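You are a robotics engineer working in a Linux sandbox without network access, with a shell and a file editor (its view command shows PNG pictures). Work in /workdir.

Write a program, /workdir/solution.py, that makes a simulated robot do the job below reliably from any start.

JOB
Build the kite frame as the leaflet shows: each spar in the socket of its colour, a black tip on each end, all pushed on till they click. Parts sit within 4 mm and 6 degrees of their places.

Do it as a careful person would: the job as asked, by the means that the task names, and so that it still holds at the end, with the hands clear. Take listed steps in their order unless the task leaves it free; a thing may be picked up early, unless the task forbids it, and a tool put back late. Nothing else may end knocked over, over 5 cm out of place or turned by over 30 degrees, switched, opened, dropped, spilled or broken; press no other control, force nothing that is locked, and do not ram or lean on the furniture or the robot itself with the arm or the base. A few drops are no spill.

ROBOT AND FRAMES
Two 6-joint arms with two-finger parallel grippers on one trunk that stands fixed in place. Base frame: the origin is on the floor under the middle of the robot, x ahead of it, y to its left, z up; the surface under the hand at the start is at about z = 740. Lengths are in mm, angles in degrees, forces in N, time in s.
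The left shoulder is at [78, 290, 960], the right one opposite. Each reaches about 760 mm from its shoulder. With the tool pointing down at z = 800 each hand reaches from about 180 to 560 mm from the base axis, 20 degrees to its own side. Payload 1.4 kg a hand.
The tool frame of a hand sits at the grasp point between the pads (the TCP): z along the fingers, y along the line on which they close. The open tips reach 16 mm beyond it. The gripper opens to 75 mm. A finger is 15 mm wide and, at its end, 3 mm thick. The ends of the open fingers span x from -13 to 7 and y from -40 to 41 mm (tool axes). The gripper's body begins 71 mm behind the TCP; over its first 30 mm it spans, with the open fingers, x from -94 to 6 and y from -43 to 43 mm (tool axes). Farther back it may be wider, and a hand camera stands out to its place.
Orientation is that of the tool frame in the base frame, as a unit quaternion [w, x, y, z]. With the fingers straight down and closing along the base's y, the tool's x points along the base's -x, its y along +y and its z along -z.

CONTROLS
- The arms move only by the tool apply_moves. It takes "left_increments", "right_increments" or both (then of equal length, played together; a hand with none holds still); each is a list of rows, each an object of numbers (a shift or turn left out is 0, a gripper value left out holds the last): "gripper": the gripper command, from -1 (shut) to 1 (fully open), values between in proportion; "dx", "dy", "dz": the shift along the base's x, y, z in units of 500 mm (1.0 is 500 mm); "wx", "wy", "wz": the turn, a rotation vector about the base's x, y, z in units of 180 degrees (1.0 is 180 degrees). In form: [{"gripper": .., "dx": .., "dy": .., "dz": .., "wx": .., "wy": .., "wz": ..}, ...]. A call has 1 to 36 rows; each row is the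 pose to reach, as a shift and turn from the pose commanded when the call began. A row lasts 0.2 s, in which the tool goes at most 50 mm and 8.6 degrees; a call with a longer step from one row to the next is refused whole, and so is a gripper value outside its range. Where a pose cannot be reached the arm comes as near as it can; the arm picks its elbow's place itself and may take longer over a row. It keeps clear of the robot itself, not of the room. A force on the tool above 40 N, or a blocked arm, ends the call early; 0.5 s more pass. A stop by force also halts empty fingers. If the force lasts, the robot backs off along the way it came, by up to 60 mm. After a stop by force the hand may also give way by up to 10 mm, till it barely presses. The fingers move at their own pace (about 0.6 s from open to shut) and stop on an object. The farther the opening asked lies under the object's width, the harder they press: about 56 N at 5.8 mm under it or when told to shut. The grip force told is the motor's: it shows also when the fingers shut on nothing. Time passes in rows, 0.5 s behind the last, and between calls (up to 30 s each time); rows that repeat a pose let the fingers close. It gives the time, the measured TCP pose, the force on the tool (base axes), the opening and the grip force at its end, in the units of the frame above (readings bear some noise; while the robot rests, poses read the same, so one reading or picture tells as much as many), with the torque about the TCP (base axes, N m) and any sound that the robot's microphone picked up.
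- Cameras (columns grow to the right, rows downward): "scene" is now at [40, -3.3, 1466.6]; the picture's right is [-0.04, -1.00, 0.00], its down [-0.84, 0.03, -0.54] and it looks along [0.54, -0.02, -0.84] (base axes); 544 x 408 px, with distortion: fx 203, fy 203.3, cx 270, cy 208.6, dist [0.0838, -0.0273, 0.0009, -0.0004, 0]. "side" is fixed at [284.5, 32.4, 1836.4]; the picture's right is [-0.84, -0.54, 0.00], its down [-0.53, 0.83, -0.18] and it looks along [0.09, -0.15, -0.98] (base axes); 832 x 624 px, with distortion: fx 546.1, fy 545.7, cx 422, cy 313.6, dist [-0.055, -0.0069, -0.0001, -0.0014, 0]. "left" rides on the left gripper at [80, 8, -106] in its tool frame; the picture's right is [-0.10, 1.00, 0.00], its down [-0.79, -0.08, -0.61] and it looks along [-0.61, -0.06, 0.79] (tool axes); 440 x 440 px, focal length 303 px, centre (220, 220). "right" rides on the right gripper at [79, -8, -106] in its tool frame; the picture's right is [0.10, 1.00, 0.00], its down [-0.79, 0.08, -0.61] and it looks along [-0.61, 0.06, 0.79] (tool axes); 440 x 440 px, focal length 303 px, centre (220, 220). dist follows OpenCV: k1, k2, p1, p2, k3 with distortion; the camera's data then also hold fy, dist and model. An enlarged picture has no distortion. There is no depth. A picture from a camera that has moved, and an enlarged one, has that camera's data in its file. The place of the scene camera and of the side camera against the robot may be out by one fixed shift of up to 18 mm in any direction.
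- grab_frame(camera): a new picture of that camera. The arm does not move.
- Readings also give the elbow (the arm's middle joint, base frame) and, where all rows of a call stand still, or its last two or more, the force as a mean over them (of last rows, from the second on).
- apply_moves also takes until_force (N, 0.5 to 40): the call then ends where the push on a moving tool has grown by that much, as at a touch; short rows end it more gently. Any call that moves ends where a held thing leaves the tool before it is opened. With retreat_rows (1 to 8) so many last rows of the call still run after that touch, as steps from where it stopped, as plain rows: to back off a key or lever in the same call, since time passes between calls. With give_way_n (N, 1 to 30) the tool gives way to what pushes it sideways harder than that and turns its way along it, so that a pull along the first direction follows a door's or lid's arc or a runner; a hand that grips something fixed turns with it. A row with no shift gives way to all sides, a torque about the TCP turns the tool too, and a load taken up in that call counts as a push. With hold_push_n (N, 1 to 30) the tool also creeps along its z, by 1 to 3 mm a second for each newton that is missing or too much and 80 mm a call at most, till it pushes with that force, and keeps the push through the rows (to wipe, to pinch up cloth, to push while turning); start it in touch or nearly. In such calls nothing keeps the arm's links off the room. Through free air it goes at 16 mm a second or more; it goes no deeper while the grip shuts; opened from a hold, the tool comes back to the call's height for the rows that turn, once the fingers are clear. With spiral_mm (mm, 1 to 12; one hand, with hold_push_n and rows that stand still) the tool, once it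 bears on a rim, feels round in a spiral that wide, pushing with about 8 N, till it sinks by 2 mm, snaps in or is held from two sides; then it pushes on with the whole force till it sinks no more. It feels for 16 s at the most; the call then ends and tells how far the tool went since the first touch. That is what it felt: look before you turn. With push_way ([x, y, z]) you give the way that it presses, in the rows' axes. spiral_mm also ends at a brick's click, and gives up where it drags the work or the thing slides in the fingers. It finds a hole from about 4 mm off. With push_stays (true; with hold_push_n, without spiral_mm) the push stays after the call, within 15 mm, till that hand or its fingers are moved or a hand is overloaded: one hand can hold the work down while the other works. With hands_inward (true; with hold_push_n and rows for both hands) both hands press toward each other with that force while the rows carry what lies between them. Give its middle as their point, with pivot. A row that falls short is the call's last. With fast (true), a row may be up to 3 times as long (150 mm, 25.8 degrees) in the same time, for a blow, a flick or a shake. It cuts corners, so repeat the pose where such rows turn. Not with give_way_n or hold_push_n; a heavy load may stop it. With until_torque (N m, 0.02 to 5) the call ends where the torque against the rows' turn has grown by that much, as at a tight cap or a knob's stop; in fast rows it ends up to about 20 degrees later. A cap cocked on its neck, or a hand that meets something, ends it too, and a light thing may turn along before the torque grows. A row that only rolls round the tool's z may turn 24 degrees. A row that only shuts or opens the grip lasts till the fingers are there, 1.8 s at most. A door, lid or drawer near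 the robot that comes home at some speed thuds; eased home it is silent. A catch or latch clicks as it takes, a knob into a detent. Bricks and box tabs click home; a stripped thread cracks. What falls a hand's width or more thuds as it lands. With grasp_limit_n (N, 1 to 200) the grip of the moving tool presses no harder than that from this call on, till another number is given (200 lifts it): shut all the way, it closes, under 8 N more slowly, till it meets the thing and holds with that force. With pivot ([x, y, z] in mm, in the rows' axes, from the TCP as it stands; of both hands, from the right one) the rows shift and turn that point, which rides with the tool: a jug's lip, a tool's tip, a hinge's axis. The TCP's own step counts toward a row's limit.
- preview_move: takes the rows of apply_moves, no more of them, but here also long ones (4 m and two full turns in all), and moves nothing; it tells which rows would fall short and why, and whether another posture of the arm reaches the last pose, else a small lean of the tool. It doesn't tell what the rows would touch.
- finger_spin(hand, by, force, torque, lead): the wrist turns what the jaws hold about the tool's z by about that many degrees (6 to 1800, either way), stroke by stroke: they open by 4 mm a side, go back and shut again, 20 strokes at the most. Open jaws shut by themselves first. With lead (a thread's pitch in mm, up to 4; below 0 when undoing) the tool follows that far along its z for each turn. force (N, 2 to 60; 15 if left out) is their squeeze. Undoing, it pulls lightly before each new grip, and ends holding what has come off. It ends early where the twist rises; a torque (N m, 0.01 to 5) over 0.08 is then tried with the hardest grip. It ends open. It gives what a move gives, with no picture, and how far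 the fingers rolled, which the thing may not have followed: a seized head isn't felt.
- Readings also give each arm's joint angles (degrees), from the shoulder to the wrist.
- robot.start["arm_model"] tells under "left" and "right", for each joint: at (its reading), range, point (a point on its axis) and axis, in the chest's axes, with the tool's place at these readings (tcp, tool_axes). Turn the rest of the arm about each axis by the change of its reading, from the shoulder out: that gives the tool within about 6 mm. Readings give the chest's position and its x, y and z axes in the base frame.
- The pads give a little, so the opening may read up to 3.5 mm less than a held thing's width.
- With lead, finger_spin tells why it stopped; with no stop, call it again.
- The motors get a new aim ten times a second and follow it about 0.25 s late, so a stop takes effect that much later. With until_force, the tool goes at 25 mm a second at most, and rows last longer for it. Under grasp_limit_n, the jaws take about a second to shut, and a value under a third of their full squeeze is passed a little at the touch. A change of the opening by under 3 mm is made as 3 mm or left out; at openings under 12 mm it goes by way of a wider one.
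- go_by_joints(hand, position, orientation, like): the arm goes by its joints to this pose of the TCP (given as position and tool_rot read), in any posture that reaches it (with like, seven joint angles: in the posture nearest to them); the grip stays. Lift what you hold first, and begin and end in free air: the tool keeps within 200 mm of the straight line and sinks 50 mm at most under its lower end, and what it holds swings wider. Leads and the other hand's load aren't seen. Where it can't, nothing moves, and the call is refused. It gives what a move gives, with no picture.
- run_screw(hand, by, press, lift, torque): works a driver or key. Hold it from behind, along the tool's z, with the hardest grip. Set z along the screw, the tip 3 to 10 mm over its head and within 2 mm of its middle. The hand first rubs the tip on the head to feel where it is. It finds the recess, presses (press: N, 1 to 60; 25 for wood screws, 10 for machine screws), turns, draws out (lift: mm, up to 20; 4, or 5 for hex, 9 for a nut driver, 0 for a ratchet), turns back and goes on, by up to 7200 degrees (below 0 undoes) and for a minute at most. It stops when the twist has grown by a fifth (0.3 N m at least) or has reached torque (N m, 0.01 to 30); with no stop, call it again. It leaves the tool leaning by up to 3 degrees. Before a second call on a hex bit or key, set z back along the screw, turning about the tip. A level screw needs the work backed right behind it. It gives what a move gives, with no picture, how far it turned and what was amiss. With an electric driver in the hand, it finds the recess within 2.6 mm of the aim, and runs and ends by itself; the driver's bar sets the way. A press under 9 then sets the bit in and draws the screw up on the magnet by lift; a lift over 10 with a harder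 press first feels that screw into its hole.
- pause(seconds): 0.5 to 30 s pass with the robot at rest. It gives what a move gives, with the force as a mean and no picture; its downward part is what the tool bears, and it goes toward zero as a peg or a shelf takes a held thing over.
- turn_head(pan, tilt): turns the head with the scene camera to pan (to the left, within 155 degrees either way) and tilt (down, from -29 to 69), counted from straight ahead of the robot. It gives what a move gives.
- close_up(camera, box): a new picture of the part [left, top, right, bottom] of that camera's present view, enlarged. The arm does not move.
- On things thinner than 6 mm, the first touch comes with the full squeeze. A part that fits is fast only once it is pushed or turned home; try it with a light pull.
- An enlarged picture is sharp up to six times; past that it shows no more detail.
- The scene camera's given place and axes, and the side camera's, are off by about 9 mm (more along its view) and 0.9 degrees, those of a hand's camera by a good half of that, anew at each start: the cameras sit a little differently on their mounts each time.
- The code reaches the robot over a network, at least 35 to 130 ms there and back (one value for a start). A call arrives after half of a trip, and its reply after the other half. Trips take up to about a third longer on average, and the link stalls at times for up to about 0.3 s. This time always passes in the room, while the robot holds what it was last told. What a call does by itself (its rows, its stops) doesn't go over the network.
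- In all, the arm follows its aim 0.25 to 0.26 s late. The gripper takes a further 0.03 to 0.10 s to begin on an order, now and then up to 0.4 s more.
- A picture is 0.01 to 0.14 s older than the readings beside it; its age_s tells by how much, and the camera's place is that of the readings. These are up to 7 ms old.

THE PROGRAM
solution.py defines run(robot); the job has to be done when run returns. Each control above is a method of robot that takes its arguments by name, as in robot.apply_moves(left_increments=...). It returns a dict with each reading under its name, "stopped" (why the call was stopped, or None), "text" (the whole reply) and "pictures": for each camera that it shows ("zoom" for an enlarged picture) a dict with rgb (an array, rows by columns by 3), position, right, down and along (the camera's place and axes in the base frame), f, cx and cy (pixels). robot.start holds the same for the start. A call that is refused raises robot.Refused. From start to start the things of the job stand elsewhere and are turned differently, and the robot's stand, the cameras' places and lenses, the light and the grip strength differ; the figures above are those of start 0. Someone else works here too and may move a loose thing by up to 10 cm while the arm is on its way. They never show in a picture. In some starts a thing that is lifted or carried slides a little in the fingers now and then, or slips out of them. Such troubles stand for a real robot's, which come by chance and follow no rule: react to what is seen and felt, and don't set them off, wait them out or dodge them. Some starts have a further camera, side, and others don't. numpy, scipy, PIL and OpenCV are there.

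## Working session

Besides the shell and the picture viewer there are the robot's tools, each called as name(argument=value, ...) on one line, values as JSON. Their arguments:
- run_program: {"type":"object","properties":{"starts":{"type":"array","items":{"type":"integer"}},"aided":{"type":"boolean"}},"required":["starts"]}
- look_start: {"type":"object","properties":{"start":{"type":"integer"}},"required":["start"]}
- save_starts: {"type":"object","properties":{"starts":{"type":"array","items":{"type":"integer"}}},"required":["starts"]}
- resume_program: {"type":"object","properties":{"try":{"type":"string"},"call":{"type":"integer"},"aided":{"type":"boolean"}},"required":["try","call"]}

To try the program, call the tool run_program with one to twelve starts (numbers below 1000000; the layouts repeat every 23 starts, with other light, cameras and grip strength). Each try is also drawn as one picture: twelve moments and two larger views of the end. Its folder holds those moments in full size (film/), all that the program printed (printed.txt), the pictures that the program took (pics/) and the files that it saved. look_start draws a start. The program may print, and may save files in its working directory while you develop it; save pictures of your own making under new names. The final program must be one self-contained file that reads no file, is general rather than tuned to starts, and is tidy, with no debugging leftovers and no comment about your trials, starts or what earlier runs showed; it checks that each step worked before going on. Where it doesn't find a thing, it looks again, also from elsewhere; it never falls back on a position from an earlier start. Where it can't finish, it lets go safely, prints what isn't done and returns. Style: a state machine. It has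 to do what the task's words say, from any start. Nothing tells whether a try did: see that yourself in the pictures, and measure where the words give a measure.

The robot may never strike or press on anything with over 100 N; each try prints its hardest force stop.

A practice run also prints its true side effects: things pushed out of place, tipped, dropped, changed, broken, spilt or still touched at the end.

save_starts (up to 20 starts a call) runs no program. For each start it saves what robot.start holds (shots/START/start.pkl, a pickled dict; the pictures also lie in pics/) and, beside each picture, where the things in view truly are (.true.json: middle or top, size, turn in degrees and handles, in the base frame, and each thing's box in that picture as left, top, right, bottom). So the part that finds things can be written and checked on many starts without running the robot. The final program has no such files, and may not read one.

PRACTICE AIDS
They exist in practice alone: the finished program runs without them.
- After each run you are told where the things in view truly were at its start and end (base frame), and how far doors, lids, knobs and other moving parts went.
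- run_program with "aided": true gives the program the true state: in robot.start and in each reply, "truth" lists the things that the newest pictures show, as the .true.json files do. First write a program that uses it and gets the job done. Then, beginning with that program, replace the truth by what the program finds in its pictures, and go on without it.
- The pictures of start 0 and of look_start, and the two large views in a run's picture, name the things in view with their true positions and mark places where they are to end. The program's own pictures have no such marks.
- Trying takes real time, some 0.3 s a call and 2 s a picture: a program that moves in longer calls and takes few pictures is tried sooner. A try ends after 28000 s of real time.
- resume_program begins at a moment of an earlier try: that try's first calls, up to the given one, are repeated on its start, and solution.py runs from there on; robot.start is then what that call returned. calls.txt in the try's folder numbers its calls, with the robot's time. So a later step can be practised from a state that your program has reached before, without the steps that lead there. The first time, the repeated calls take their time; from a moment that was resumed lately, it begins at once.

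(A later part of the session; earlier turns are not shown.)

```bash
cd /workdir/dev; cat a_kin.py b_body.py c_parts.py g_motion.py
```

```text
import collections
import itertools
import re

import numpy as np
import cv2
from scipy.spatial import ConvexHull
from scipy.spatial.transform import Rotation

# ---------------------------------------------------------------- geometry
EX, EY, EZ = np.eye(3)
SIDE = {'left': 1.0, 'right': -1.0}
OTHER = {'left': 'right', 'right': 'left'}
DOWN = np.diag([-1.0, 1.0, -1.0])


def unit(v):
    v = np.asarray(v, float)
    return v / np.maximum(np.linalg.norm(v, axis=-1, keepdims=True), 1e-12)


def rot(vector):
    """Rotation matrix of a rotation vector in radians."""
    return cv2.Rodrigues(np.asarray(vector, float).reshape(3))[0]


def turn(axis, degrees):
    return rot(unit(axis) * np.radians(degrees))


def rotvec(matrix):
    return Rotation.from_matrix(matrix).as_rotvec()


def angle_between(a, b):
    return float(np.degrees(np.arccos(np.clip(unit(a) @ unit(b), -1, 1))))


def swing(a, b):
    """The smallest rotation that takes direction a to direction b."""
    axis = np.cross(unit(a), unit(b))
    if np.linalg.norm(axis) < 1e-9:
        return np.eye(3) if np.dot(a, b) > 0 else turn(axes_along(a)[:, 1], 180)
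    return turn(axis, angle_between(a, b))


def axes_along(x, up=EZ):
    """Right-handed axes with the given x and with z as near to `up` as it can be."""
    x = unit(x)
    y = np.cross(up, x)
    if np.linalg.norm(y) < 1e-6:
        y = np.cross(np.roll(up, 1), x)
    y = unit(y)
    return np.column_stack([x, y, np.cross(x, y)])


def pose(rotation=None, position=(0, 0, 0)):
    T = np.eye(4)
    if rotation is not None:
        T[:3, :3] = rotation
    T[:3, 3] = position
    return T


def shift(x=0.0, y=0.0, z=0.0):
    return pose(None, (x, y, z))


def inverse(T):
    return pose(T[:3, :3].T, -T[:3, :3].T @ T[:3, 3])


def place(T, points):
    return np.asarray(points, float) @ T[:3, :3].T + T[:3, 3]


def blend(A, B, part):
    R = rot(part * rotvec(B[:3, :3] @ A[:3, :3].T)) @ A[:3, :3]
    return pose(R, A[:3, 3] + part * (B[:3, 3] - A[:3, 3]))


def pose_gap(A, B):
    """Distance (mm) and angle (degrees) between two poses."""
    return (float(np.linalg.norm(A[:3, 3] - B[:3, 3])),
            float(np.degrees(np.linalg.norm(rotvec(A[:3, :3] @ B[:3, :3].T)))))


# -------------------------------------------------------------- kinematics
SHOULDER_OUT, UPPER_ARM, FOREARM, WRIST = 20.0, 264.0, 252.24, 74.0
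FOREARM_BEND = np.radians(13.76)
TCP_FROM_WRIST = np.array([44.0, 0.0, 166.3])
JOINT_LOW = np.radians([-140, -88, 20, -88, -88, -118])  # the elbow is never quite stretched
JOINT_HIGH = np.radians([140, 118, 175, 88, 88, 118])


def axis_turns(axis, angles):
    c, s = np.cos(angles), np.sin(angles)
    R = np.zeros(np.shape(angles) + (3, 3))
    i, j = (axis + 1) % 3, (axis + 2) % 3
    R[..., axis, axis] = 1
    R[..., i, i] = R[..., j, j] = c
    R[..., j, i], R[..., i, j] = s, -s
    return R


class Arm:
    """Closed-form kinematics of one arm; every method also takes stacks of poses or angles."""

    def __init__(self, base):
        self.base = np.asarray(base, float)

    def chain(self, q):
        """Shoulder, elbow, wrist and hand joints, and the tool pose."""
        q = np.asarray(q, float)
        out = np.stack([np.cos(q[..., 0]), np.sin(q[..., 0]), 0 * q[..., 0]], -1)

        def link(length, lean):
            return length * (np.sin(lean)[..., None] * out + np.cos(lean)[..., None] * EZ)

        pitch = q[..., 1] + q[..., 2] + q[..., 3]
        shoulder = self.base + SHOULDER_OUT * out
        elbow = shoulder + link(UPPER_ARM, q[..., 1])
        wrist = elbow + link(FOREARM, q[..., 1] + q[..., 2] - FOREARM_BEND)
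        hand = wrist + link(WRIST, pitch)
        R = axis_turns(2, q[..., 0]) @ axis_turns(1, pitch) @ axis_turns(0, q[..., 4]) @ axis_turns(2, q[..., 5])
        T = np.zeros(q.shape[:-1] + (4, 4))
        T[..., :3, :3], T[..., :3, 3], T[..., 3, 3] = R, hand + R @ TCP_FROM_WRIST, 1
        return shoulder, elbow, wrist, hand, T

    def tool(self, q):
        return self.chain(q)[-1]

    def joints(self, T, nearest=False):
        """Joint angles with the elbow up; unless the nearest will do, not a number out of reach."""
        R = T[..., :3, :3]
        hand = T[..., :3, 3] - R @ TCP_FROM_WRIST - self.base
        q0 = np.arctan2(hand[..., 1], hand[..., 0])
        M = axis_turns(2, -q0) @ R
        q4 = -np.arcsin(np.clip(M[..., 1, 2], -1, 1))
        q5 = np.arctan2(M[..., 1, 0], M[..., 1, 1])
        pitch = np.arctan2(M[..., 0, 2], M[..., 2, 2]) % (2 * np.pi)
        r = np.hypot(hand[..., 0], hand[..., 1]) - SHOULDER_OUT - WRIST * np.sin(pitch)
        z = hand[..., 2] - WRIST * np.cos(pitch)
        cosine = (r * r + z * z - UPPER_ARM ** 2 - FOREARM ** 2) / (2 * UPPER_ARM * FOREARM)
        bend = np.where((np.abs(cosine) <= 1) | nearest, np.arccos(np.clip(cosine, -1, 1)), np.nan)
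        q1 = np.arctan2(r, z) - np.arctan2(FOREARM * np.sin(bend), UPPER_ARM + FOREARM * np.cos(bend))
        q2 = bend + FOREARM_BEND
        return np.stack([q0, q1, q2, pitch - q1 - q2, q4, q5], -1)

    def jacobian(self, q):
        """Shift (mm) and turn (radians) of the tool per radian of each joint."""
        shoulder, elbow, wrist, hand, T = self.chain(q)
        across = np.array([-np.sin(q[0]), np.cos(q[0]), 0])
        fifth = axis_turns(2, q[0]) @ axis_turns(1, q[1] + q[2] + q[3]) @ EX
        axes = np.array([EZ, across, across, across, fifth, T[:3, 2]])
        points = np.array([self.base, shoulder, elbow, wrist, hand, hand])
        return np.vstack([np.cross(axes, T[:3, 3] - points).T, axes.T])


def joint_room(q):
    """Degrees left to the nearest joint limit."""
    room = np.degrees(np.minimum(q - JOINT_LOW, JOINT_HIGH - q).min(-1))
    return np.where(np.isnan(room), -90.0, room)


def within_limits(q, degrees):
    return np.clip(q, JOINT_LOW + np.radians(degrees), JOINT_HIGH - np.radians(degrees))

# ------------------------------------------------------------ robot's body
TABLE_Z = 740.0
CLUTTER_Z = TABLE_Z + 40  # nothing that lies on the table stands higher
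STIFFNESS = np.array([80.0, 80.0, 80.0, 10.0, 10.0, 10.0]) * 1000  # N mm per radian
FINGER_END = 16.0
FINGER_APEX = np.array([5.5, 1.2, 15.7])  # the point of a finger that its camera sees highest


def hand_balls(opening, side):
    """Balls (x, y, z, radius) in the tool frame that cover the fingers, the gripper and its camera."""
    half = opening / 2
    finger = np.array([[2, 2, 11, 5], [-3, 3, 0, 9], [-2, 6, -14, 9], [-19, 5, -13, 8], [-7, 13, -33, 14],
                       [-32, 11, -33, 13], [-58, 14, -46, 13], [-83, 14, -52, 13], [-8, 18, -52, 14]], float)
    finger[:, 1] += half
    body = [[x, y, -65, 21] for x in (-79, -44, -9) for y in (-28, 0, 28)]
    body += [[-44, 0, -95, 33], [-44, 0, -125, 33], [-82, 0, -90, 19]]
    body += [[x, 6 * side, -114, 9] for x in (5, 25, 45, 62)] + [[87, 9 * side, -114, 20]]
    return np.vstack([finger, finger * [1, -1, 1, 1], body])


def link_balls(arm, q):
    """Balls over the links of an arm, the wrist's first."""
    shoulder, elbow, wrist, hand, _ = arm.chain(q)
    fifth = (axis_turns(2, q[..., 0]) @ axis_turns(1, q[..., 1] + q[..., 2] + q[..., 3]))[..., 0]
    balls = [(hand, 42), (hand - 42 * fifth, 38), (hand + 30 * fifth, 36), ((hand + wrist) / 2, 45), (wrist, 48)]
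    balls += [(wrist + (elbow - wrist) * part, 45) for part in (0.2, 0.4, 0.6, 0.8)] + [(elbow, 58)]
    balls += [(elbow + (shoulder - elbow) * part, 48) for part in (0.25, 0.5, 0.75, 1.0)]
    return np.stack([np.concatenate([p, np.full(p.shape[:-1] + (1,), float(r))], -1) for p, r in balls], -2)


def carry(T, balls):
    """Balls given in a frame, placed by one pose or by a stack of poses."""
    centres = np.einsum('...ij,nj->...ni', T[..., :3, :3], balls[:, :3]) + T[..., None, :3, 3]
    return np.concatenate([centres, np.broadcast_to(balls[:, 3:], centres.shape[:-1] + (1,))], -1)


def ball_gap(a, b):
    """Smallest gap between two sets of balls (or stacks of sets)."""
    squares = ((a[..., :3] ** 2).sum(-1)[..., :, None] + (b[..., :3] ** 2).sum(-1)[..., None, :]
               - 2 * a[..., :3] @ np.swapaxes(b[..., :3], -1, -2))
    gaps = np.sqrt(np.maximum(squares, 0)) - a[..., :, None, 3] - b[..., None, :, 3]
    return gaps.min((-1, -2))

# ------------------------------------------------------------------- parts
# A spar's origin is its plug's end, a tip's its mouth; x runs from there along the part.
# The cross's origin is where the sockets' axes meet, with x through the blue socket and z through the fin.
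SPAR_LENGTH = {'blue': 241.0, 'yellow': 116.0, 'green': 161.0, 'red': 161.0}
SOCKET_YAW = {'blue': 0.0, 'red': 90.0, 'yellow': 180.0, 'green': 270.0}
SOCKET_MOUTH, PLUG_LENGTH, TIP_DEPTH = 32.0, 16.0, 16.0
LEAFLET = [('spar', colour) for colour in SPAR_LENGTH] + [('tip', colour) for colour in SPAR_LENGTH]

Sort = collections.namedtuple('Sort', 'middle radius lying')
SORTS = {'cross': Sort(np.array([0.0, 0, 4]), 36.0, 10.0),
         'spar': Sort(np.array([27.0, 0, 0]), 32.0, 4.8),
         'tip': Sort(np.array([13.0, 0, 0]), 16.0, 7.0)}


def seat_in_frame(sort, colour):
    """Where a part meets the frame: a socket's mouth or a spar's free end, with x pointing outward."""
    return pose(turn(EZ, SOCKET_YAW[colour])) @ shift(SOCKET_MOUTH + (sort == 'tip') * (SPAR_LENGTH[colour] - PLUG_LENGTH))


def ball_row(start, end, radius, spacing):
    count = int(np.ceil(np.linalg.norm(np.subtract(end, start)) / spacing)) + 1
    return np.column_stack([np.linspace(start, end, count), np.full(count, float(radius))])


def frame_balls(fitted):
    balls = [[[0, 0, 5, 18]]]
    for colour in SOCKET_YAW:
        end = seat_in_frame('tip', colour)[:3, 3]
        balls.append([[*(23 * unit(end)), 10]])
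        if ('spar', colour) in fitted:
            balls.append(ball_row(40 * unit(end), end - 4 * unit(end), 6, 18))
        if ('tip', colour) in fitted:
            balls.append([[*(end + 2 * unit(end)), 10]])
    return np.vstack(balls)


def upright(sort, T):
    """A round part's pose with its z as near to the vertical as its axis allows."""
    return T if sort == 'cross' else pose(axes_along(T[:3, 0]), T[:3, 3])


class Part:
    """A spar (named by its colour), a tip, or the cross with all that is fitted to it."""

    def __init__(self, name, spot, fitted=()):
        self.name, self.sort = name, name if name in SORTS else 'spar'
        self.T = pose(None, spot - SORTS[self.sort].middle)
        self.known = False  # a hand's camera has seen how it is turned
        self.laid = False  # a hand has put it on the bare table
        self.awkward = False  # the fitting hand cannot get it, so it is fetched while both hands are free
        self.fitted = fitted

    @property
    def spot(self):
        return place(self.T, SORTS[self.sort].middle)

    def balls(self):
        if self.sort == 'cross':
            return frame_balls(self.fitted)
        if self.sort == 'tip':
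            return np.array([[7.0, 0, 0, 9], [19, 0, 0, 9]])
        return ball_row([4, 0, 0], [SPAR_LENGTH[self.name] - 4, 0, 0], 6, 18)


# ------------------------------------------------------------ planning moves
LEVERS = np.array([450.0, 450.0, 400.0, 250.0, 220.0, 150.0])  # mm of travel per radian of each joint
FRONT_X, SIDE_Y = 700.0, 605.0
PLATE_X, PLATE_Z = 158.0, 865.0  # the front and the top of the plate that carries the arms
POSTS = np.array([[60.0, 300, 70], [60, -300, 70], [0, 0, 55]])  # x, y and radius of the robot's columns


class Hand:
    """One arm: what it reads, what it was last told, and what it carries."""

    def __init__(self, name, start):
        joints = np.array(start['arm_model'][name]['point'])
        self.name, self.arm = name, Arm(np.add(start['chest position'], [*joints[0, :2], joints[1, 2]]))
        self.read(start)
        self.mount = inverse(self.T) @ View(start['pictures'][name], TABLE_TINT).T
        self.camera_error = np.zeros(3)
        self.aim, self.lead, self.opening = self.q, np.zeros(6), self.width
        self.load, self.load_pose, self.working = None, None, False  # working: the load is held fit for fitting

    def read(self, reply):
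        w, x, y, z = reply[self.name + '_tool_rot']
        self.T = pose(Rotation.from_quat([x, y, z, w]).as_matrix(), reply[self.name + '_position'])
        self.q = self.arm.joints(self.T, nearest=True)
        self.width = reply[self.name + '_gripper_width']

    def increments(self, rows):
        """Rows of joint angles as the robot takes them: shifts and turns from the pose last told."""
        told, units = self.arm.tool(self.aim), np.repeat([500, np.pi], 3)
        return [dict(zip(('dx', 'dy', 'dz', 'wx', 'wy', 'wz'), (difference(T, told) / units).tolist()),
                     gripper=min(self.opening / 37.5 - 1, 1.0)) for T in self.arm.tool(np.array(rows))]

    def body(self):
        load = None if self.load is None else carry(self.load_pose, self.load.balls())
        return Body(self, max(self.width, self.opening), load)

    def fingers(self):
        return finger_shape(self.width), self.T

    def push(self, force, point):
        """How far the joints' aims must lead for the tool to push with that force at that point."""
        twist = np.cross(point - self.T[:3, 3], force)
        return self.arm.jacobian(self.q).T @ np.concatenate([force, twist]) / STIFFNESS


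class Body:
    """An arm with its hand and load, covered by balls that allow for the error of the readings."""

    def __init__(self, hand, opening, load=None):
        self.arm = hand.arm
        self.balls = hand_balls(opening, SIDE[hand.name])
        self.far = len(self.balls) - 1  # the camera and the load can meet the hand's own arm
        if load is not None:
            self.balls = np.vstack([self.balls, load])
        self.balls[:, 3] += 0.07 * np.linalg.norm(self.balls[:, :3], axis=1)

    def at(self, q):
        """The balls of hand and load, those of the links, and the line that the robot itself keeps clear."""
        _, elbow, wrist, hand, T = self.arm.chain(q)
        line = np.stack([elbow, (elbow + wrist) / 2, (elbow + 3 * wrist) / 4, wrist, hand], -2)
        return carry(T, self.balls), link_balls(self.arm, q), np.concatenate([line, 0 * line[..., :1]], -1)

    def margins(self, q, other):
        """What is left to the clutter, the leaflet, the walls, the robot and the joints' limits; `other` is from at()."""
        room, q = joint_room(q), np.nan_to_num(q)
        own, links, line = self.at(q)
        x, y, z, r = np.moveaxis(np.concatenate([own, links[..., :10, :]], -2), -1, 0)
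        posts = np.linalg.norm(own[..., None, :2] - POSTS[:, :2], axis=-1) - POSTS[:, 2] - own[..., 3:]
        return np.stack([(z - r).min(-1) - CLUTTER_Z, FRONT_X - (x + r).max(-1), SIDE_Y - (np.abs(y) + r).max(-1),
                         np.minimum(x - r + 120, np.maximum(x - r - PLATE_X, z - r - PLATE_Z)).min(-1), posts.min((-1, -2)),
                         ball_gap(own[..., self.far:, :], links[..., 5:, :]),
                         ball_gap(np.concatenate([own, links], -2), np.concatenate(other[:2], -2)) - 8,
                         ball_gap(line, other[2]) - 170, 4 * (room - 3)], -1)


def plan_path(body, start, goal, other, random):
    """Joint waypoints from start to goal that keep their margins, or None; grows a tree from each end."""
    least = np.minimum(body.margins(np.array([start, goal]), other).min(0), 0) - 2

    def length(a, b):
        return np.linalg.norm((a - b) * LEVERS, axis=-1)

    def advance(a, b):
        """How far the straight way from a to b is clear, from 0 to 1."""
        parts = np.linspace(0, 1, int(length(a, b) / 14) + 2)
        clear = (body.margins(a + parts[:, None] * (b - a), other) >= least).all(1)
        return 1.0 if clear.all() else parts[max(clear.argmin() - 2, 0)]

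    def grow(tree, target):
        nearest = int(length(np.array([q for q, _ in tree]), target).argmin())
        part = advance(tree[nearest][0], target)
        if part > 0:
            tree.append((tree[nearest][0] + part * (target - tree[nearest][0]), nearest))
        return part

    def branch(tree):
        nodes, index = [], len(tree) - 1
        while index is not None:
            q, index = tree[index]
            nodes.append(q)
        return nodes

    if advance(start, goal) == 1:
        return [goal]
    trees = [[(start, None)], [(goal, None)]]
    for attempt in range(700):
        first, second = trees[attempt % 2], trees[1 - attempt % 2]
        target = start + random.random() * (goal - start) + random.normal(size=6) * min(60 + attempt, 300) / LEVERS
        if grow(first, target) > 0 and grow(second, first[-1][0]) == 1:
            break
    else:
        return None
    path = branch(trees[0])[::-1] + branch(trees[1])[1:]
    for _ in range(25):
        i, j = sorted(random.integers(len(path) - 1, size=2))
        a, b = (path[k] + random.random() * (path[k + 1] - path[k]) for k in (i, j))
        if i < j and advance(a, b) == 1:
            path[i + 1:j + 1] = [a, b]
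    return path[1:]


def joint_rows(arm, start, waypoints, stride):
    """Waypoints with so many points between them that no row goes farther than `stride` mm or 8 degrees."""
    rows = []
    for a, b in zip([start] + list(waypoints), waypoints):
        poses = arm.tool(np.linspace(a, b, 9))
        distance, angle = np.max([pose_gap(A, B) for A, B in zip(poses, poses[1:])], axis=0) * 8
        rows += list(np.linspace(a, b, int(max(distance / stride, angle / 8)) + 2)[1:])
    return rows


# ------------------------------------------------------------ driving the robot
DEAD_BAND = np.radians([0.25, 0.8, -1.0, 0.5, 0.4, 0.5])
WOBBLE = (3, -2.6, 2.2, -1.9, 1.6, -1.3, 1, -0.7, 0.4, 0)  # a dying shake that works the friction out of the joints
SHIVER = (2, -1.7, 1.4, -1.1, 0.8, -0.5, 0)


class Trouble(Exception):
    """A step has not worked."""


class Rig:
    """The robot: moves in joint space, and pictures as views."""

    def __init__(self, robot):
        self.robot, self.random = robot, np.random.default_rng(1)
        self.hands = {name: Hand(name, robot.start) for name in SIDE}
        self.tints = {name: table_tint(picture['rgb']) for name, picture in robot.start['pictures'].items()}
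        self.fixed = {name: View(picture, self.tints[name]) for name, picture in robot.start['pictures'].items()
                      if name not in SIDE}

    def other(self, hand):
        return self.hands[OTHER[hand.name]]

    def play(self, paths, strict=True):
        """Plays rows of joint angles for one or both hands; gives the robot's replies as one text."""
        text, count = '', max(len(rows) for rows in paths.values())
        for first in range(0, count, 36):
            chunks = {hand: rows[first:first + 36] for hand, rows in paths.items()}
            reply = self.robot.apply_moves(**{hand.name + '_increments': hand.increments(rows) for hand, rows in chunks.items()})
            text += reply['text']
            for hand in self.hands.values():
                hand.read(reply)
            short = [int(row) for rows in re.findall(r'as the arm can: row ([\d, ]+)', reply['text']) for row in rows.split(',')]
            for hand, rows in chunks.items():
                hand.aim = rows[min(short) - 1] if short and len(paths) > 1 else rows[-1]  # two hands stop at a short row
                if reply['stopped'] or (len(paths) == 1 and len(rows) in short):
                    hand.aim, hand.lead = hand.q, np.zeros(6)
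            if strict and (reply['stopped'] or short):
                raise Trouble(f"a move was cut short: {reply['stopped'] or 'out of reach'}")
            if any(hand.load and hand.width < 2 for hand in self.hands.values()):
                raise Trouble('a part has slipped from the fingers')
            if reply['stopped']:
                break
        return text

    def follow(self, hand, waypoints, stride, shake, learn):
        """Goes through joint waypoints and shakes in at the last; `learn` is how much of the miss to make up for."""
        rows = joint_rows(hand.arm, hand.aim, [q + hand.lead for q in waypoints], stride)
        rows += joint_rows(hand.arm, rows[-1], [rows[-1] + size * DEAD_BAND for size in shake], 48)
        self.play({hand: [within_limits(row, 0.3) for row in rows]})
        hand.lead = hand.lead + learn * (waypoints[-1] - hand.q)

    def slide(self, hand, *poses, stride=20, shake=(), learn=0.0, slack=4.0):
        """Moves the tool in straight lines through the poses, which it may miss by `slack` mm for want of reach."""
        waypoints = []
        for A, B in zip((hand.arm.tool(hand.aim - hand.lead),) + poses, poses):
            count = int(max(np.divide(pose_gap(A, B), (stride, 6)))) + 1
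            for T in (blend(A, B, (i + 1) / count) for i in range(count)):
                waypoints.append(within_limits(hand.arm.joints(T, nearest=True), 1))
                if pose_gap(hand.arm.tool(waypoints[-1]), T)[0] > slack:
                    raise Trouble('a pose is out of reach')
        self.follow(hand, waypoints, 1.2 * stride, shake, learn)

    def travel(self, hand, T, settle=False):
        """Takes the tool through free air to a pose."""
        goal, body, other = within_limits(hand.arm.joints(T, nearest=True), 4), hand.body(), self.other(hand)
        other, path = other.body().at(other.q), None
        if body.margins(goal, other)[2:].min() > -18:
            path = plan_path(body, hand.aim - hand.lead, goal, other, self.random)
        if path is None:
            raise Trouble('there is no clear way')
        self.follow(hand, path, 40, WOBBLE if settle else (), 0.8 * settle)

    def grip(self, hand, opening):
        hand.opening = opening
        self.play({hand: [hand.aim] * 2})

    def covers(self, margin):
        """Balls over both arms and their loads."""
        balls = np.vstack([balls for hand in self.hands.values() for balls in hand.body().at(hand.q)[:2]])
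        return balls + [0, 0, 0, margin]

    def close_up(self, camera, box):
        picture = self.robot.close_up(camera=camera, box=[int(edge) for edge in box])['pictures']['zoom']
        hand = self.hands.get(camera)
        return View(picture, self.tints[camera], hand.T[:3, :3] @ hand.camera_error if hand else (0, 0, 0))

    def look(self, hand, balls=None):
        """A picture of a hand's camera, enlarged as far as it still shows the balls."""
        if balls is None:
            picture = self.robot.grab_frame(camera=hand.name)['pictures'][hand.name]
            return View(picture, self.tints[hand.name], hand.T[:3, :3] @ hand.camera_error)
        whole = View(self.robot.start['pictures'][hand.name], TABLE_TINT)
        points = place(inverse(hand.T @ shift(*hand.camera_error) @ hand.mount), balls[:, :3])
        pixels, reach = whole.project(points), whole.f * balls[:, 3:] / np.maximum(points[:, 2:], 30)
        low, high = (pixels - reach).min(0).clip(0, whole.size), (pixels + reach).max(0).clip(0, whole.size)
        side = int(np.clip((high - low).max(), 100, whole.size.min()))
        corner = np.round((low + high - side) / 2).clip(0, whole.size - side)
        return self.close_up(hand.name, [*corner, *(corner + side)])
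```

```bash
cd /workdir/dev; cat h_plans.py l_fit.py
```

```text
# ------------------------------------------------------- grasps and postures
Grasp = collections.namedtuple('Grasp', 'T opening width press')


def grasp_at(point, yaw, pitch, below, opening, width, press=0.0, roll=0.0):
    """A grasp at a point of a part, the fingers ending `below` mm under it; a pitch below 0 reaches farther."""
    sine, cosine = np.sin(np.radians(pitch)), np.cos(np.radians(pitch))
    depth = FINGER_END - (below - max(-5 * sine, 6 * sine)) / cosine
    axes = turn(EZ, yaw) @ turn(EX, roll) @ DOWN @ turn(EY, pitch)
    return Grasp(pose(axes, point) @ shift(-2, 0, -depth), opening, width, press)


# The grasps for fitting. Plug and mouth point to the camera's side, and the fingers are pressed onto
# the table or the hub, so that the depth of the grasp is known.
WORKING = {'cross': grasp_at([0, 0, 18], 0, 0, 8, 26, 7.0, 3),
           'spar': grasp_at([40, 0, 0], 0, 15, 4.8, 24, 4.8, 4),
           'tip': grasp_at([12, 0, 0], 0, 10, 7, 30, 12.8, 4)}


def fetching_grasps(sort):
    """The grasps that take a part from its rest, each with its cost."""
    for pitch, roll, yaw in itertools.product((10, 0, -10, -20, -28, -35, -41, -47), (0, 10, -10, 20, -20), (0, 180)):
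        cost = abs(pitch) / 3 + abs(roll) * 0.7
        if sort == 'cross' and roll == 0:
            yield cost, grasp_at([0, 0, 18], yaw, pitch, 8, 26, 7.0, 1)
        elif sort == 'spar':
            yield cost + yaw / 18, grasp_at([62, 0, 0], yaw, pitch, 7.5, 24, 4.8, 0, roll)
        elif sort == 'tip':
            yield cost, grasp_at([13, 0, 0], yaw + 90, pitch, 6.5, 42, 25.0 + abs(roll) / 15, 0, roll)
            yield cost + 15, grasp_at([10, 0, 0], yaw, pitch, 3.5, 26, 12.8, 0, roll)


def laying(T, width):
    """The grasp by which a part is laid down; a flat one is raised a little, to keep the camera off the table."""
    return Grasp(T @ pose(turn(EY, max(0.0, -38 - np.degrees(np.arcsin(T[2, 0]))))), width + 18, width, 0)


def approach(sort, T, grasp):
    """The tool's poses for a far look, a near look and the grasp itself; T may be a stack."""
    far = grasp.T.copy()
    far[:3, 3] = SORTS[sort].middle - far[:3, :3] @ [5, 0, 100]
    return T @ far, T @ grasp.T @ shift(z=-22), shift(z=-grasp.press) @ T @ grasp.T


def way_out(body, T):
    """From a tool pose at the table: straight up, on until clear of all clutter, and back from the leaflet."""
    x, _, z, r = carry(T, body.balls).T
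    inward = 20 * unit((body.arm.base - T[:3, 3])[:2]) * (joint_room(body.arm.joints(shift(z=60) @ T)) < 15)
    up = shift(*inward, max(40.0, CLUTTER_Z + 6 - (z - r).min())) @ T
    return shift(z=14) @ T, up, shift(x=min(0.0, FRONT_X - (x + r).max() - inward[0])) @ up


def spare(body, tools, other):
    """For stacks of tool poses at the table: the degrees left in the joints, or -90 where the arm does not fit."""
    q = body.arm.joints(tools)
    camera = carry(tools, body.balls[body.far:body.far + 1])[..., 0, :]
    fits = (body.margins(q, other)[..., 2:].min(-1) >= 0) & (camera[..., 2] - camera[..., 3] > TABLE_Z)
    return np.where(fits, joint_room(q), -90.0)


def pick_spare(hand, part, grasp, other):
    tools = approach(part.sort, part.T, grasp)
    body = Body(hand, grasp.opening)
    return spare(body, np.array(tools + way_out(body, tools[2])), other).min()


def plan_lay(table, distances, part, uses):
    """The best bare spot for a part: its score and pose, or None. A use is (hand, grasp, the other arm)."""
    x, y, yaw = np.meshgrid(np.arange(200, 640, 20), np.arange(-480, 481, 20), np.radians(np.arange(0, 360, 15)))
    poses = np.tile(shift(z=TABLE_Z + SORTS[part.sort].lying), (x.size, 1, 1))
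    poses[:, :3, :3], poses[:, 0, 3], poses[:, 1, 3] = axis_turns(2, yaw.ravel()), x.ravel(), y.ravel()
    score = np.zeros(len(poses))
    for hand, grasp, _ in uses:
        joints = np.min([joint_room(hand.arm.joints(T)) for T in approach(part.sort, poses, grasp)[::2]], axis=0)
        poses, score = poses[joints > 7], (score + np.minimum(joints, 25))[joints > 7]
    room = table.room(distances, carry(poses, part.balls()))
    for hand, grasp, _ in uses:
        room = np.minimum(room, table.room(distances, carry(poses @ grasp.T, Body(hand, grasp.opening).balls)) + 5)
    score += np.minimum(room, 45) + 0.2 * np.minimum(room, 80)
    for batch in np.array_split(np.argsort(-score)[:3000], 30):
        good = room[batch] > -12
        for hand, grasp, other in uses:
            body = Body(hand, grasp.opening, carry(inverse(grasp.T), part.balls()))
            far, _, tool = approach(part.sort, poses[batch], grasp)
            good &= (spare(body, tool, other) > 7) & (spare(body, shift(z=70) @ tool, other) > 5)
            good &= spare(Body(hand, grasp.opening), far, other) > 5
        if good.any():
            return score[batch[good.argmax()]], poses[batch[good.argmax()]]
    return None


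def viewpoint(hand, spot, distance, other, aside=0):
    """A tool pose from which the hand's camera sees a spot, as steeply as the reach allows, or None."""
    azimuth = np.degrees(np.arctan2(*(spot - hand.arm.base)[1::-1]))
    for pitch, yaw in itertools.product(range(10, -51, -10), (0, 40, -40, 80, -80)):
        R = turn(EZ, azimuth + yaw) @ DOWN @ turn(EY, pitch)
        T = pose(R, spot - R @ [aside, 0, distance])
        q = hand.arm.joints(T)
        if joint_room(q) > 8 and Body(hand, 75).margins(q, other).min() >= 0:
            return T
    return None


# Postures in which the two arms, the frame and the part keep clear of each other, for the left hand holding
# the frame: the hub's place, the yaw, pitch and roll of the seat, and the right hand's roll about the seat.
POSTURES = {('spar', 'blue'): (305, 44, 844, -30, -2, -52, 99),
            ('spar', 'yellow'): (500, 260, 886, -86, -13, 6, 80),
            ('spar', 'green'): (432, 64, 832, -51, -9, 0, 61),
            ('spar', 'red'): (315, 14, 931, -24, -7, -57, 109),
            ('tip', 'blue'): (356, 120, 847, -56, -6, 2, 44),
            ('tip', 'yellow'): (467, 278, 959, -88, -16, 19, 69),
            ('tip', 'green'): (346, 145, 852, -40, -5, -1, 53),
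            ('tip', 'red'): (355, -100, 909, -36, -18, -35, 87)}
BACK = shift(z=-55)
FRAME_PARK = pose(turn(EZ, 45), (330, 365, 845))


def posture(sort, colour):
    """The frame's pose for a step, and that of the part when it just meets its seat."""
    *hub, yaw, pitch, roll, part_roll = POSTURES[sort, colour]
    frame = pose(turn(EZ, yaw) @ turn(EY, pitch) @ turn(EX, roll) @ turn(EZ, -SOCKET_YAW[colour]), hub)
    return frame, frame @ seat_in_frame(sort, colour) @ pose(turn(EX, part_roll))


def parking(hand):
    """Where a hand waits, out of the other's way and the cameras'."""
    if hand.name == 'left' and hand.load and hand.load.sort == 'cross':
        return FRAME_PARK @ WORKING['cross'].T
    side = SIDE[hand.name]
    return pose(turn(EZ, 25 * side) @ DOWN, (250, 420 * side, 960))

    # ................................................................. fitting a part
    def gauge(self, hand, view=None, spread=8):
        """Sees how the load sits in the fingers; tells whether that is still near its working grasp."""
        part, T = hand.load, hand.T @ hand.load_pose
        sort = SORTS[part.sort]
        view = view or self.rig.look(hand, np.array([[*place(T, sort.middle), sort.radius + spread]]))
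        fit = track(view, SHAPES[part.name], T, spread, spread, [hand.fingers()])
        if fit.support < SURE:
            return False
        hand.load_pose = inverse(hand.T) @ fit.T
        meant = inverse(WORKING[part.sort].T)
        return (np.linalg.norm(hand.load_pose[:3, 3] - meant[:3, 3]) < 9
                and angle_between(hand.load_pose[:3, 0], meant[:3, 0]) < 15)

    def seat_pose(self):
        return self.holder.T @ self.seat

    def gap(self):
        """The part's origin as seen from its seat: along the axis and across it."""
        return place(inverse(self.seat_pose()), (self.fitter.T @ self.fitter.load_pose)[:3, 3])

    def lined_up(self, along, aside=(0, 0, 0)):
        """The tool pose that has the part on the seat's axis, that far in front of the seat."""
        seat, part = self.seat_pose(), self.fitter.T @ self.fitter.load_pose
        aligned = pose(swing(part[:3, 0], seat[:3, 0]) @ part[:3, :3], place(seat, along * EX + aside))
        return aligned @ inverse(self.fitter.load_pose)

    def sight(self, spread, tilt, apart=True):
        """Measures the seat, and the part too while they are apart, in one picture of the fitting hand."""
        hand, step, seat = self.fitter, self.steps[0], self.seat_pose()
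        sort = SORTS[step[0]]
        view = self.rig.look(hand, np.array([[*place(hand.T @ hand.load_pose, sort.middle / 2), sort.radius * 0.7],
                                             [*place(seat, -20 * EX), 24 + spread]]))
        if apart and not self.gauge(hand, view, 4):
            raise Trouble('the part has shifted in the fingers')
        frame = seat @ inverse(seat_in_frame(*step))
        others = [hand.fingers(), (SHAPES[hand.load.name], hand.T @ hand.load_pose),
                  (finger_shape(self.holder.width), frame @ inverse(self.holder.load_pose))]
        name, expected = ('cross', frame) if step[0] == 'spar' else ('end', seat)
        fit = track(view, SHAPES[name], expected, spread, tilt, others)
        if fit.support < SURE:
            raise Trouble('the seat is not seen')
        self.seat = inverse(self.holder.T) @ fit.T @ inverse(expected) @ seat

    def present(self):
        """Holds the frame out, and brings the part to where its camera sees the seat."""
        rig, holder, fitter, step = self.rig, self.holder, self.fitter, self.steps[0]
        for hand in (fitter, holder):
            if not self.gauge(hand):
                hand.working = False
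                raise Trouble(f'the {hand.load.name} does not sit right in the fingers')
        frame, part = posture(*step)
        held = frame @ inverse(holder.load_pose)
        if holder.body().margins(holder.arm.joints(held), fitter.body().at(fitter.q))[6:8].min() < 25:
            self.park(fitter)
        rig.travel(holder, held, settle=True)
        part = holder.T @ inverse(held) @ part @ shift(-PLUG_LENGTH if step[0] == 'spar' else 8)
        rig.travel(fitter, part @ inverse(fitter.load_pose) @ BACK, settle=True)
        self.seat = holder.load_pose @ seat_in_frame(*step)
        self.sight(22 if step[0] == 'spar' else 40, 12)
        rig.slide(fitter, self.lined_up(14) @ BACK, self.lined_up(14), stride=14, shake=WOBBLE, learn=0.6)
        return self.align

    def align(self):
        """Steers the part onto the seat's axis. After a miss it aims nearer or farther, which a picture tells least."""
        for attempt in range(8):
            self.sight(6 if attempt else 10, 4)
            eye = place(inverse(self.seat_pose()) @ self.fitter.T, self.fitter.mount[:3, 3])
            aside = unit(eye * (0, 1, 1)) * (0, 2.5, -2.5, 5, -5)[self.misses % 5]
            gap, part = self.gap() - aside, self.fitter.T @ self.fitter.load_pose
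            if (gap[0] < 10 and np.hypot(*gap[1:]) < 0.9 + 0.15 * attempt
                    and angle_between(part[:3, 0], self.seat_pose()[:3, 0]) < 2 + 0.3 * attempt):
                return self.insert
            self.rig.slide(self.fitter, self.lined_up(7, aside), stride=8, shake=WOBBLE, learn=0.6)
        raise Trouble('the part does not settle in line')

    def creep(self, distance, stride, shake=SHIVER):
        """Moves the part along the seat's axis in steps, shaking after each so that nothing sticks."""
        hand, count = self.fitter, int(np.ceil(abs(distance) / stride))
        start, way = hand.arm.tool(hand.aim), self.seat_pose()[:3, 0]
        aims = [hand.arm.joints(shift(*(way * distance * (i + 1) / count)) @ start, nearest=True) for i in range(count)]
        self.rig.play({hand: [aim + size * DEAD_BAND for aim in aims for size in (0, *shake)]}, strict=False)

    def insert(self):
        """Slides the part in without force; it has to go most of the way, and to be seen on the seat's axis."""
        depth = PLUG_LENGTH if self.steps[0][0] == 'spar' else TIP_DEPTH
        self.creep(-self.gap()[0] - 11, 3, shake=())
        print('crossed', self.gap())
        self.creep(4 - depth, 6)
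        print('in', self.gap())
        if self.gap()[0] < -depth / 2:
            self.sight(14, 4, apart=False)
            print('seen', self.gap())
            if np.hypot(*self.gap()[1:]) < 5:
                return self.press
        self.misses += 1
        if self.misses % 5 == 0:
            raise Trouble('the part does not find its seat')
        self.creep(depth + 16, 16)
        return self.align

    def press(self):
        """Both hands push toward each other, harder each time, until the part clicks."""
        holder, fitter, step = self.holder, self.fitter, self.steps[0]
        for force in (18, 22, 26):
            seat, part = holder.T @ holder.load_pose @ seat_in_frame(*step), fitter.T @ fitter.load_pose
            rise, rest = np.linspace(0, 1, 3 + force // 3), {hand: hand.aim for hand in (holder, fitter)}
            ramp = np.concatenate([rise[1:-1], rise[::-1]])[:, None]
            heard = self.rig.play({holder: holder.aim + ramp * holder.push(force * seat[:3, 0], seat[:3, 3]),
                                   fitter: fitter.aim + ramp * fitter.push(-force * part[:3, 0], part[:3, 3])}, strict=False)
            if 'out of reach' in heard:
                self.rig.play({hand: np.linspace(hand.aim, rest[hand], len(rise))[1:] for hand in rest}, strict=False)
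            print('press', force, self.gap(), [l for l in heard.split('\n') if 'heard' in l])
            if 'snap' in heard or 'click' in heard:
                break
        return self.test

    def test(self):
        """Draws the fitting hand back a little: a part that is fast takes the frame along."""
        before = self.gap()[0]
        self.creep(27, 14)
        print('pull', self.gap())
        if self.gap()[0] - before > 10:
            raise Trouble('the part is not fast')
        self.creep(-18, 18)
        return self.release

    def release(self):
        hand = self.fitter
        self.fitted.append(self.steps[0])
        self.troubles, self.misses, self.seat, opening, hand.load = 0, 0, None, WORKING[hand.load.sort].opening, None
        self.rig.grip(hand, opening)
        self.rig.slide(hand, hand.T @ BACK, stride=12)
        self.park(hand)
        return self.choose

    # ....................................................... troubles, and the end
    def recover(self):
        """Notes what has slipped out, and takes the hands away from the frame and the table."""
        rig, fitter = self.rig, self.fitter
        hands = (fitter, self.holder)
        for hand in hands:
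            if hand.load and hand.width < 2:
                part, hand.load = hand.load, None
                part.T, part.known, part.laid = hand.T @ hand.load_pose, False, False
                part.T[2, 3] += LYING_Z - part.spot[2]
                self.loose.append(part)
        if self.seat is not None:
            if fitter.load and self.holder.load and self.gap()[0] < 8 and np.hypot(*self.gap()[1:]) < 25:
                before = self.gap()[0]
                self.creep(max(20, 14 - before), 10)
                if before < -8 and self.gap()[0] - before < 8:
                    self.creep(before - 14, 18)
                    return self.release
            self.seat = None
            rig.slide(fitter, fitter.T @ BACK, stride=12, slack=40)
            self.park(fitter)
        for hand in hands:
            if hand.body().margins(hand.q, hand.body().at(hand.q))[0] < -5:
                rig.slide(hand, *way_out(hand.body(), hand.T), slack=40)
        return self.survey if self.missing() else self.calibrate if self.uncalibrated else self.choose

    def give_up(self):
        """Lays down what the hands hold, as well as can be done."""
        for step in (self.recover, *[self.lay] * 2):
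            self.hand, self.user = self.fitter if self.fitter.load else self.holder, None
            try:
                if self.hand.load or step == self.recover:
                    step()
            except (Trouble, self.rig.robot.Refused) as trouble:
                print(f'while letting go: {trouble}')

    def finish(self):
        for hand in self.rig.hands.values():
            try:
                self.park(hand)
            except (Trouble, self.rig.robot.Refused) as trouble:
                print(f'the {hand.name} hand is not parked: {trouble}')
        undone = [f'{colour} spar' if sort == 'spar' else f'tip of the {colour} spar' for sort, colour in self.steps]
        print('Not done: ' + ', '.join(undone) if undone else 'The kite frame is built.')


def run(robot):
    Job(robot).run()
```

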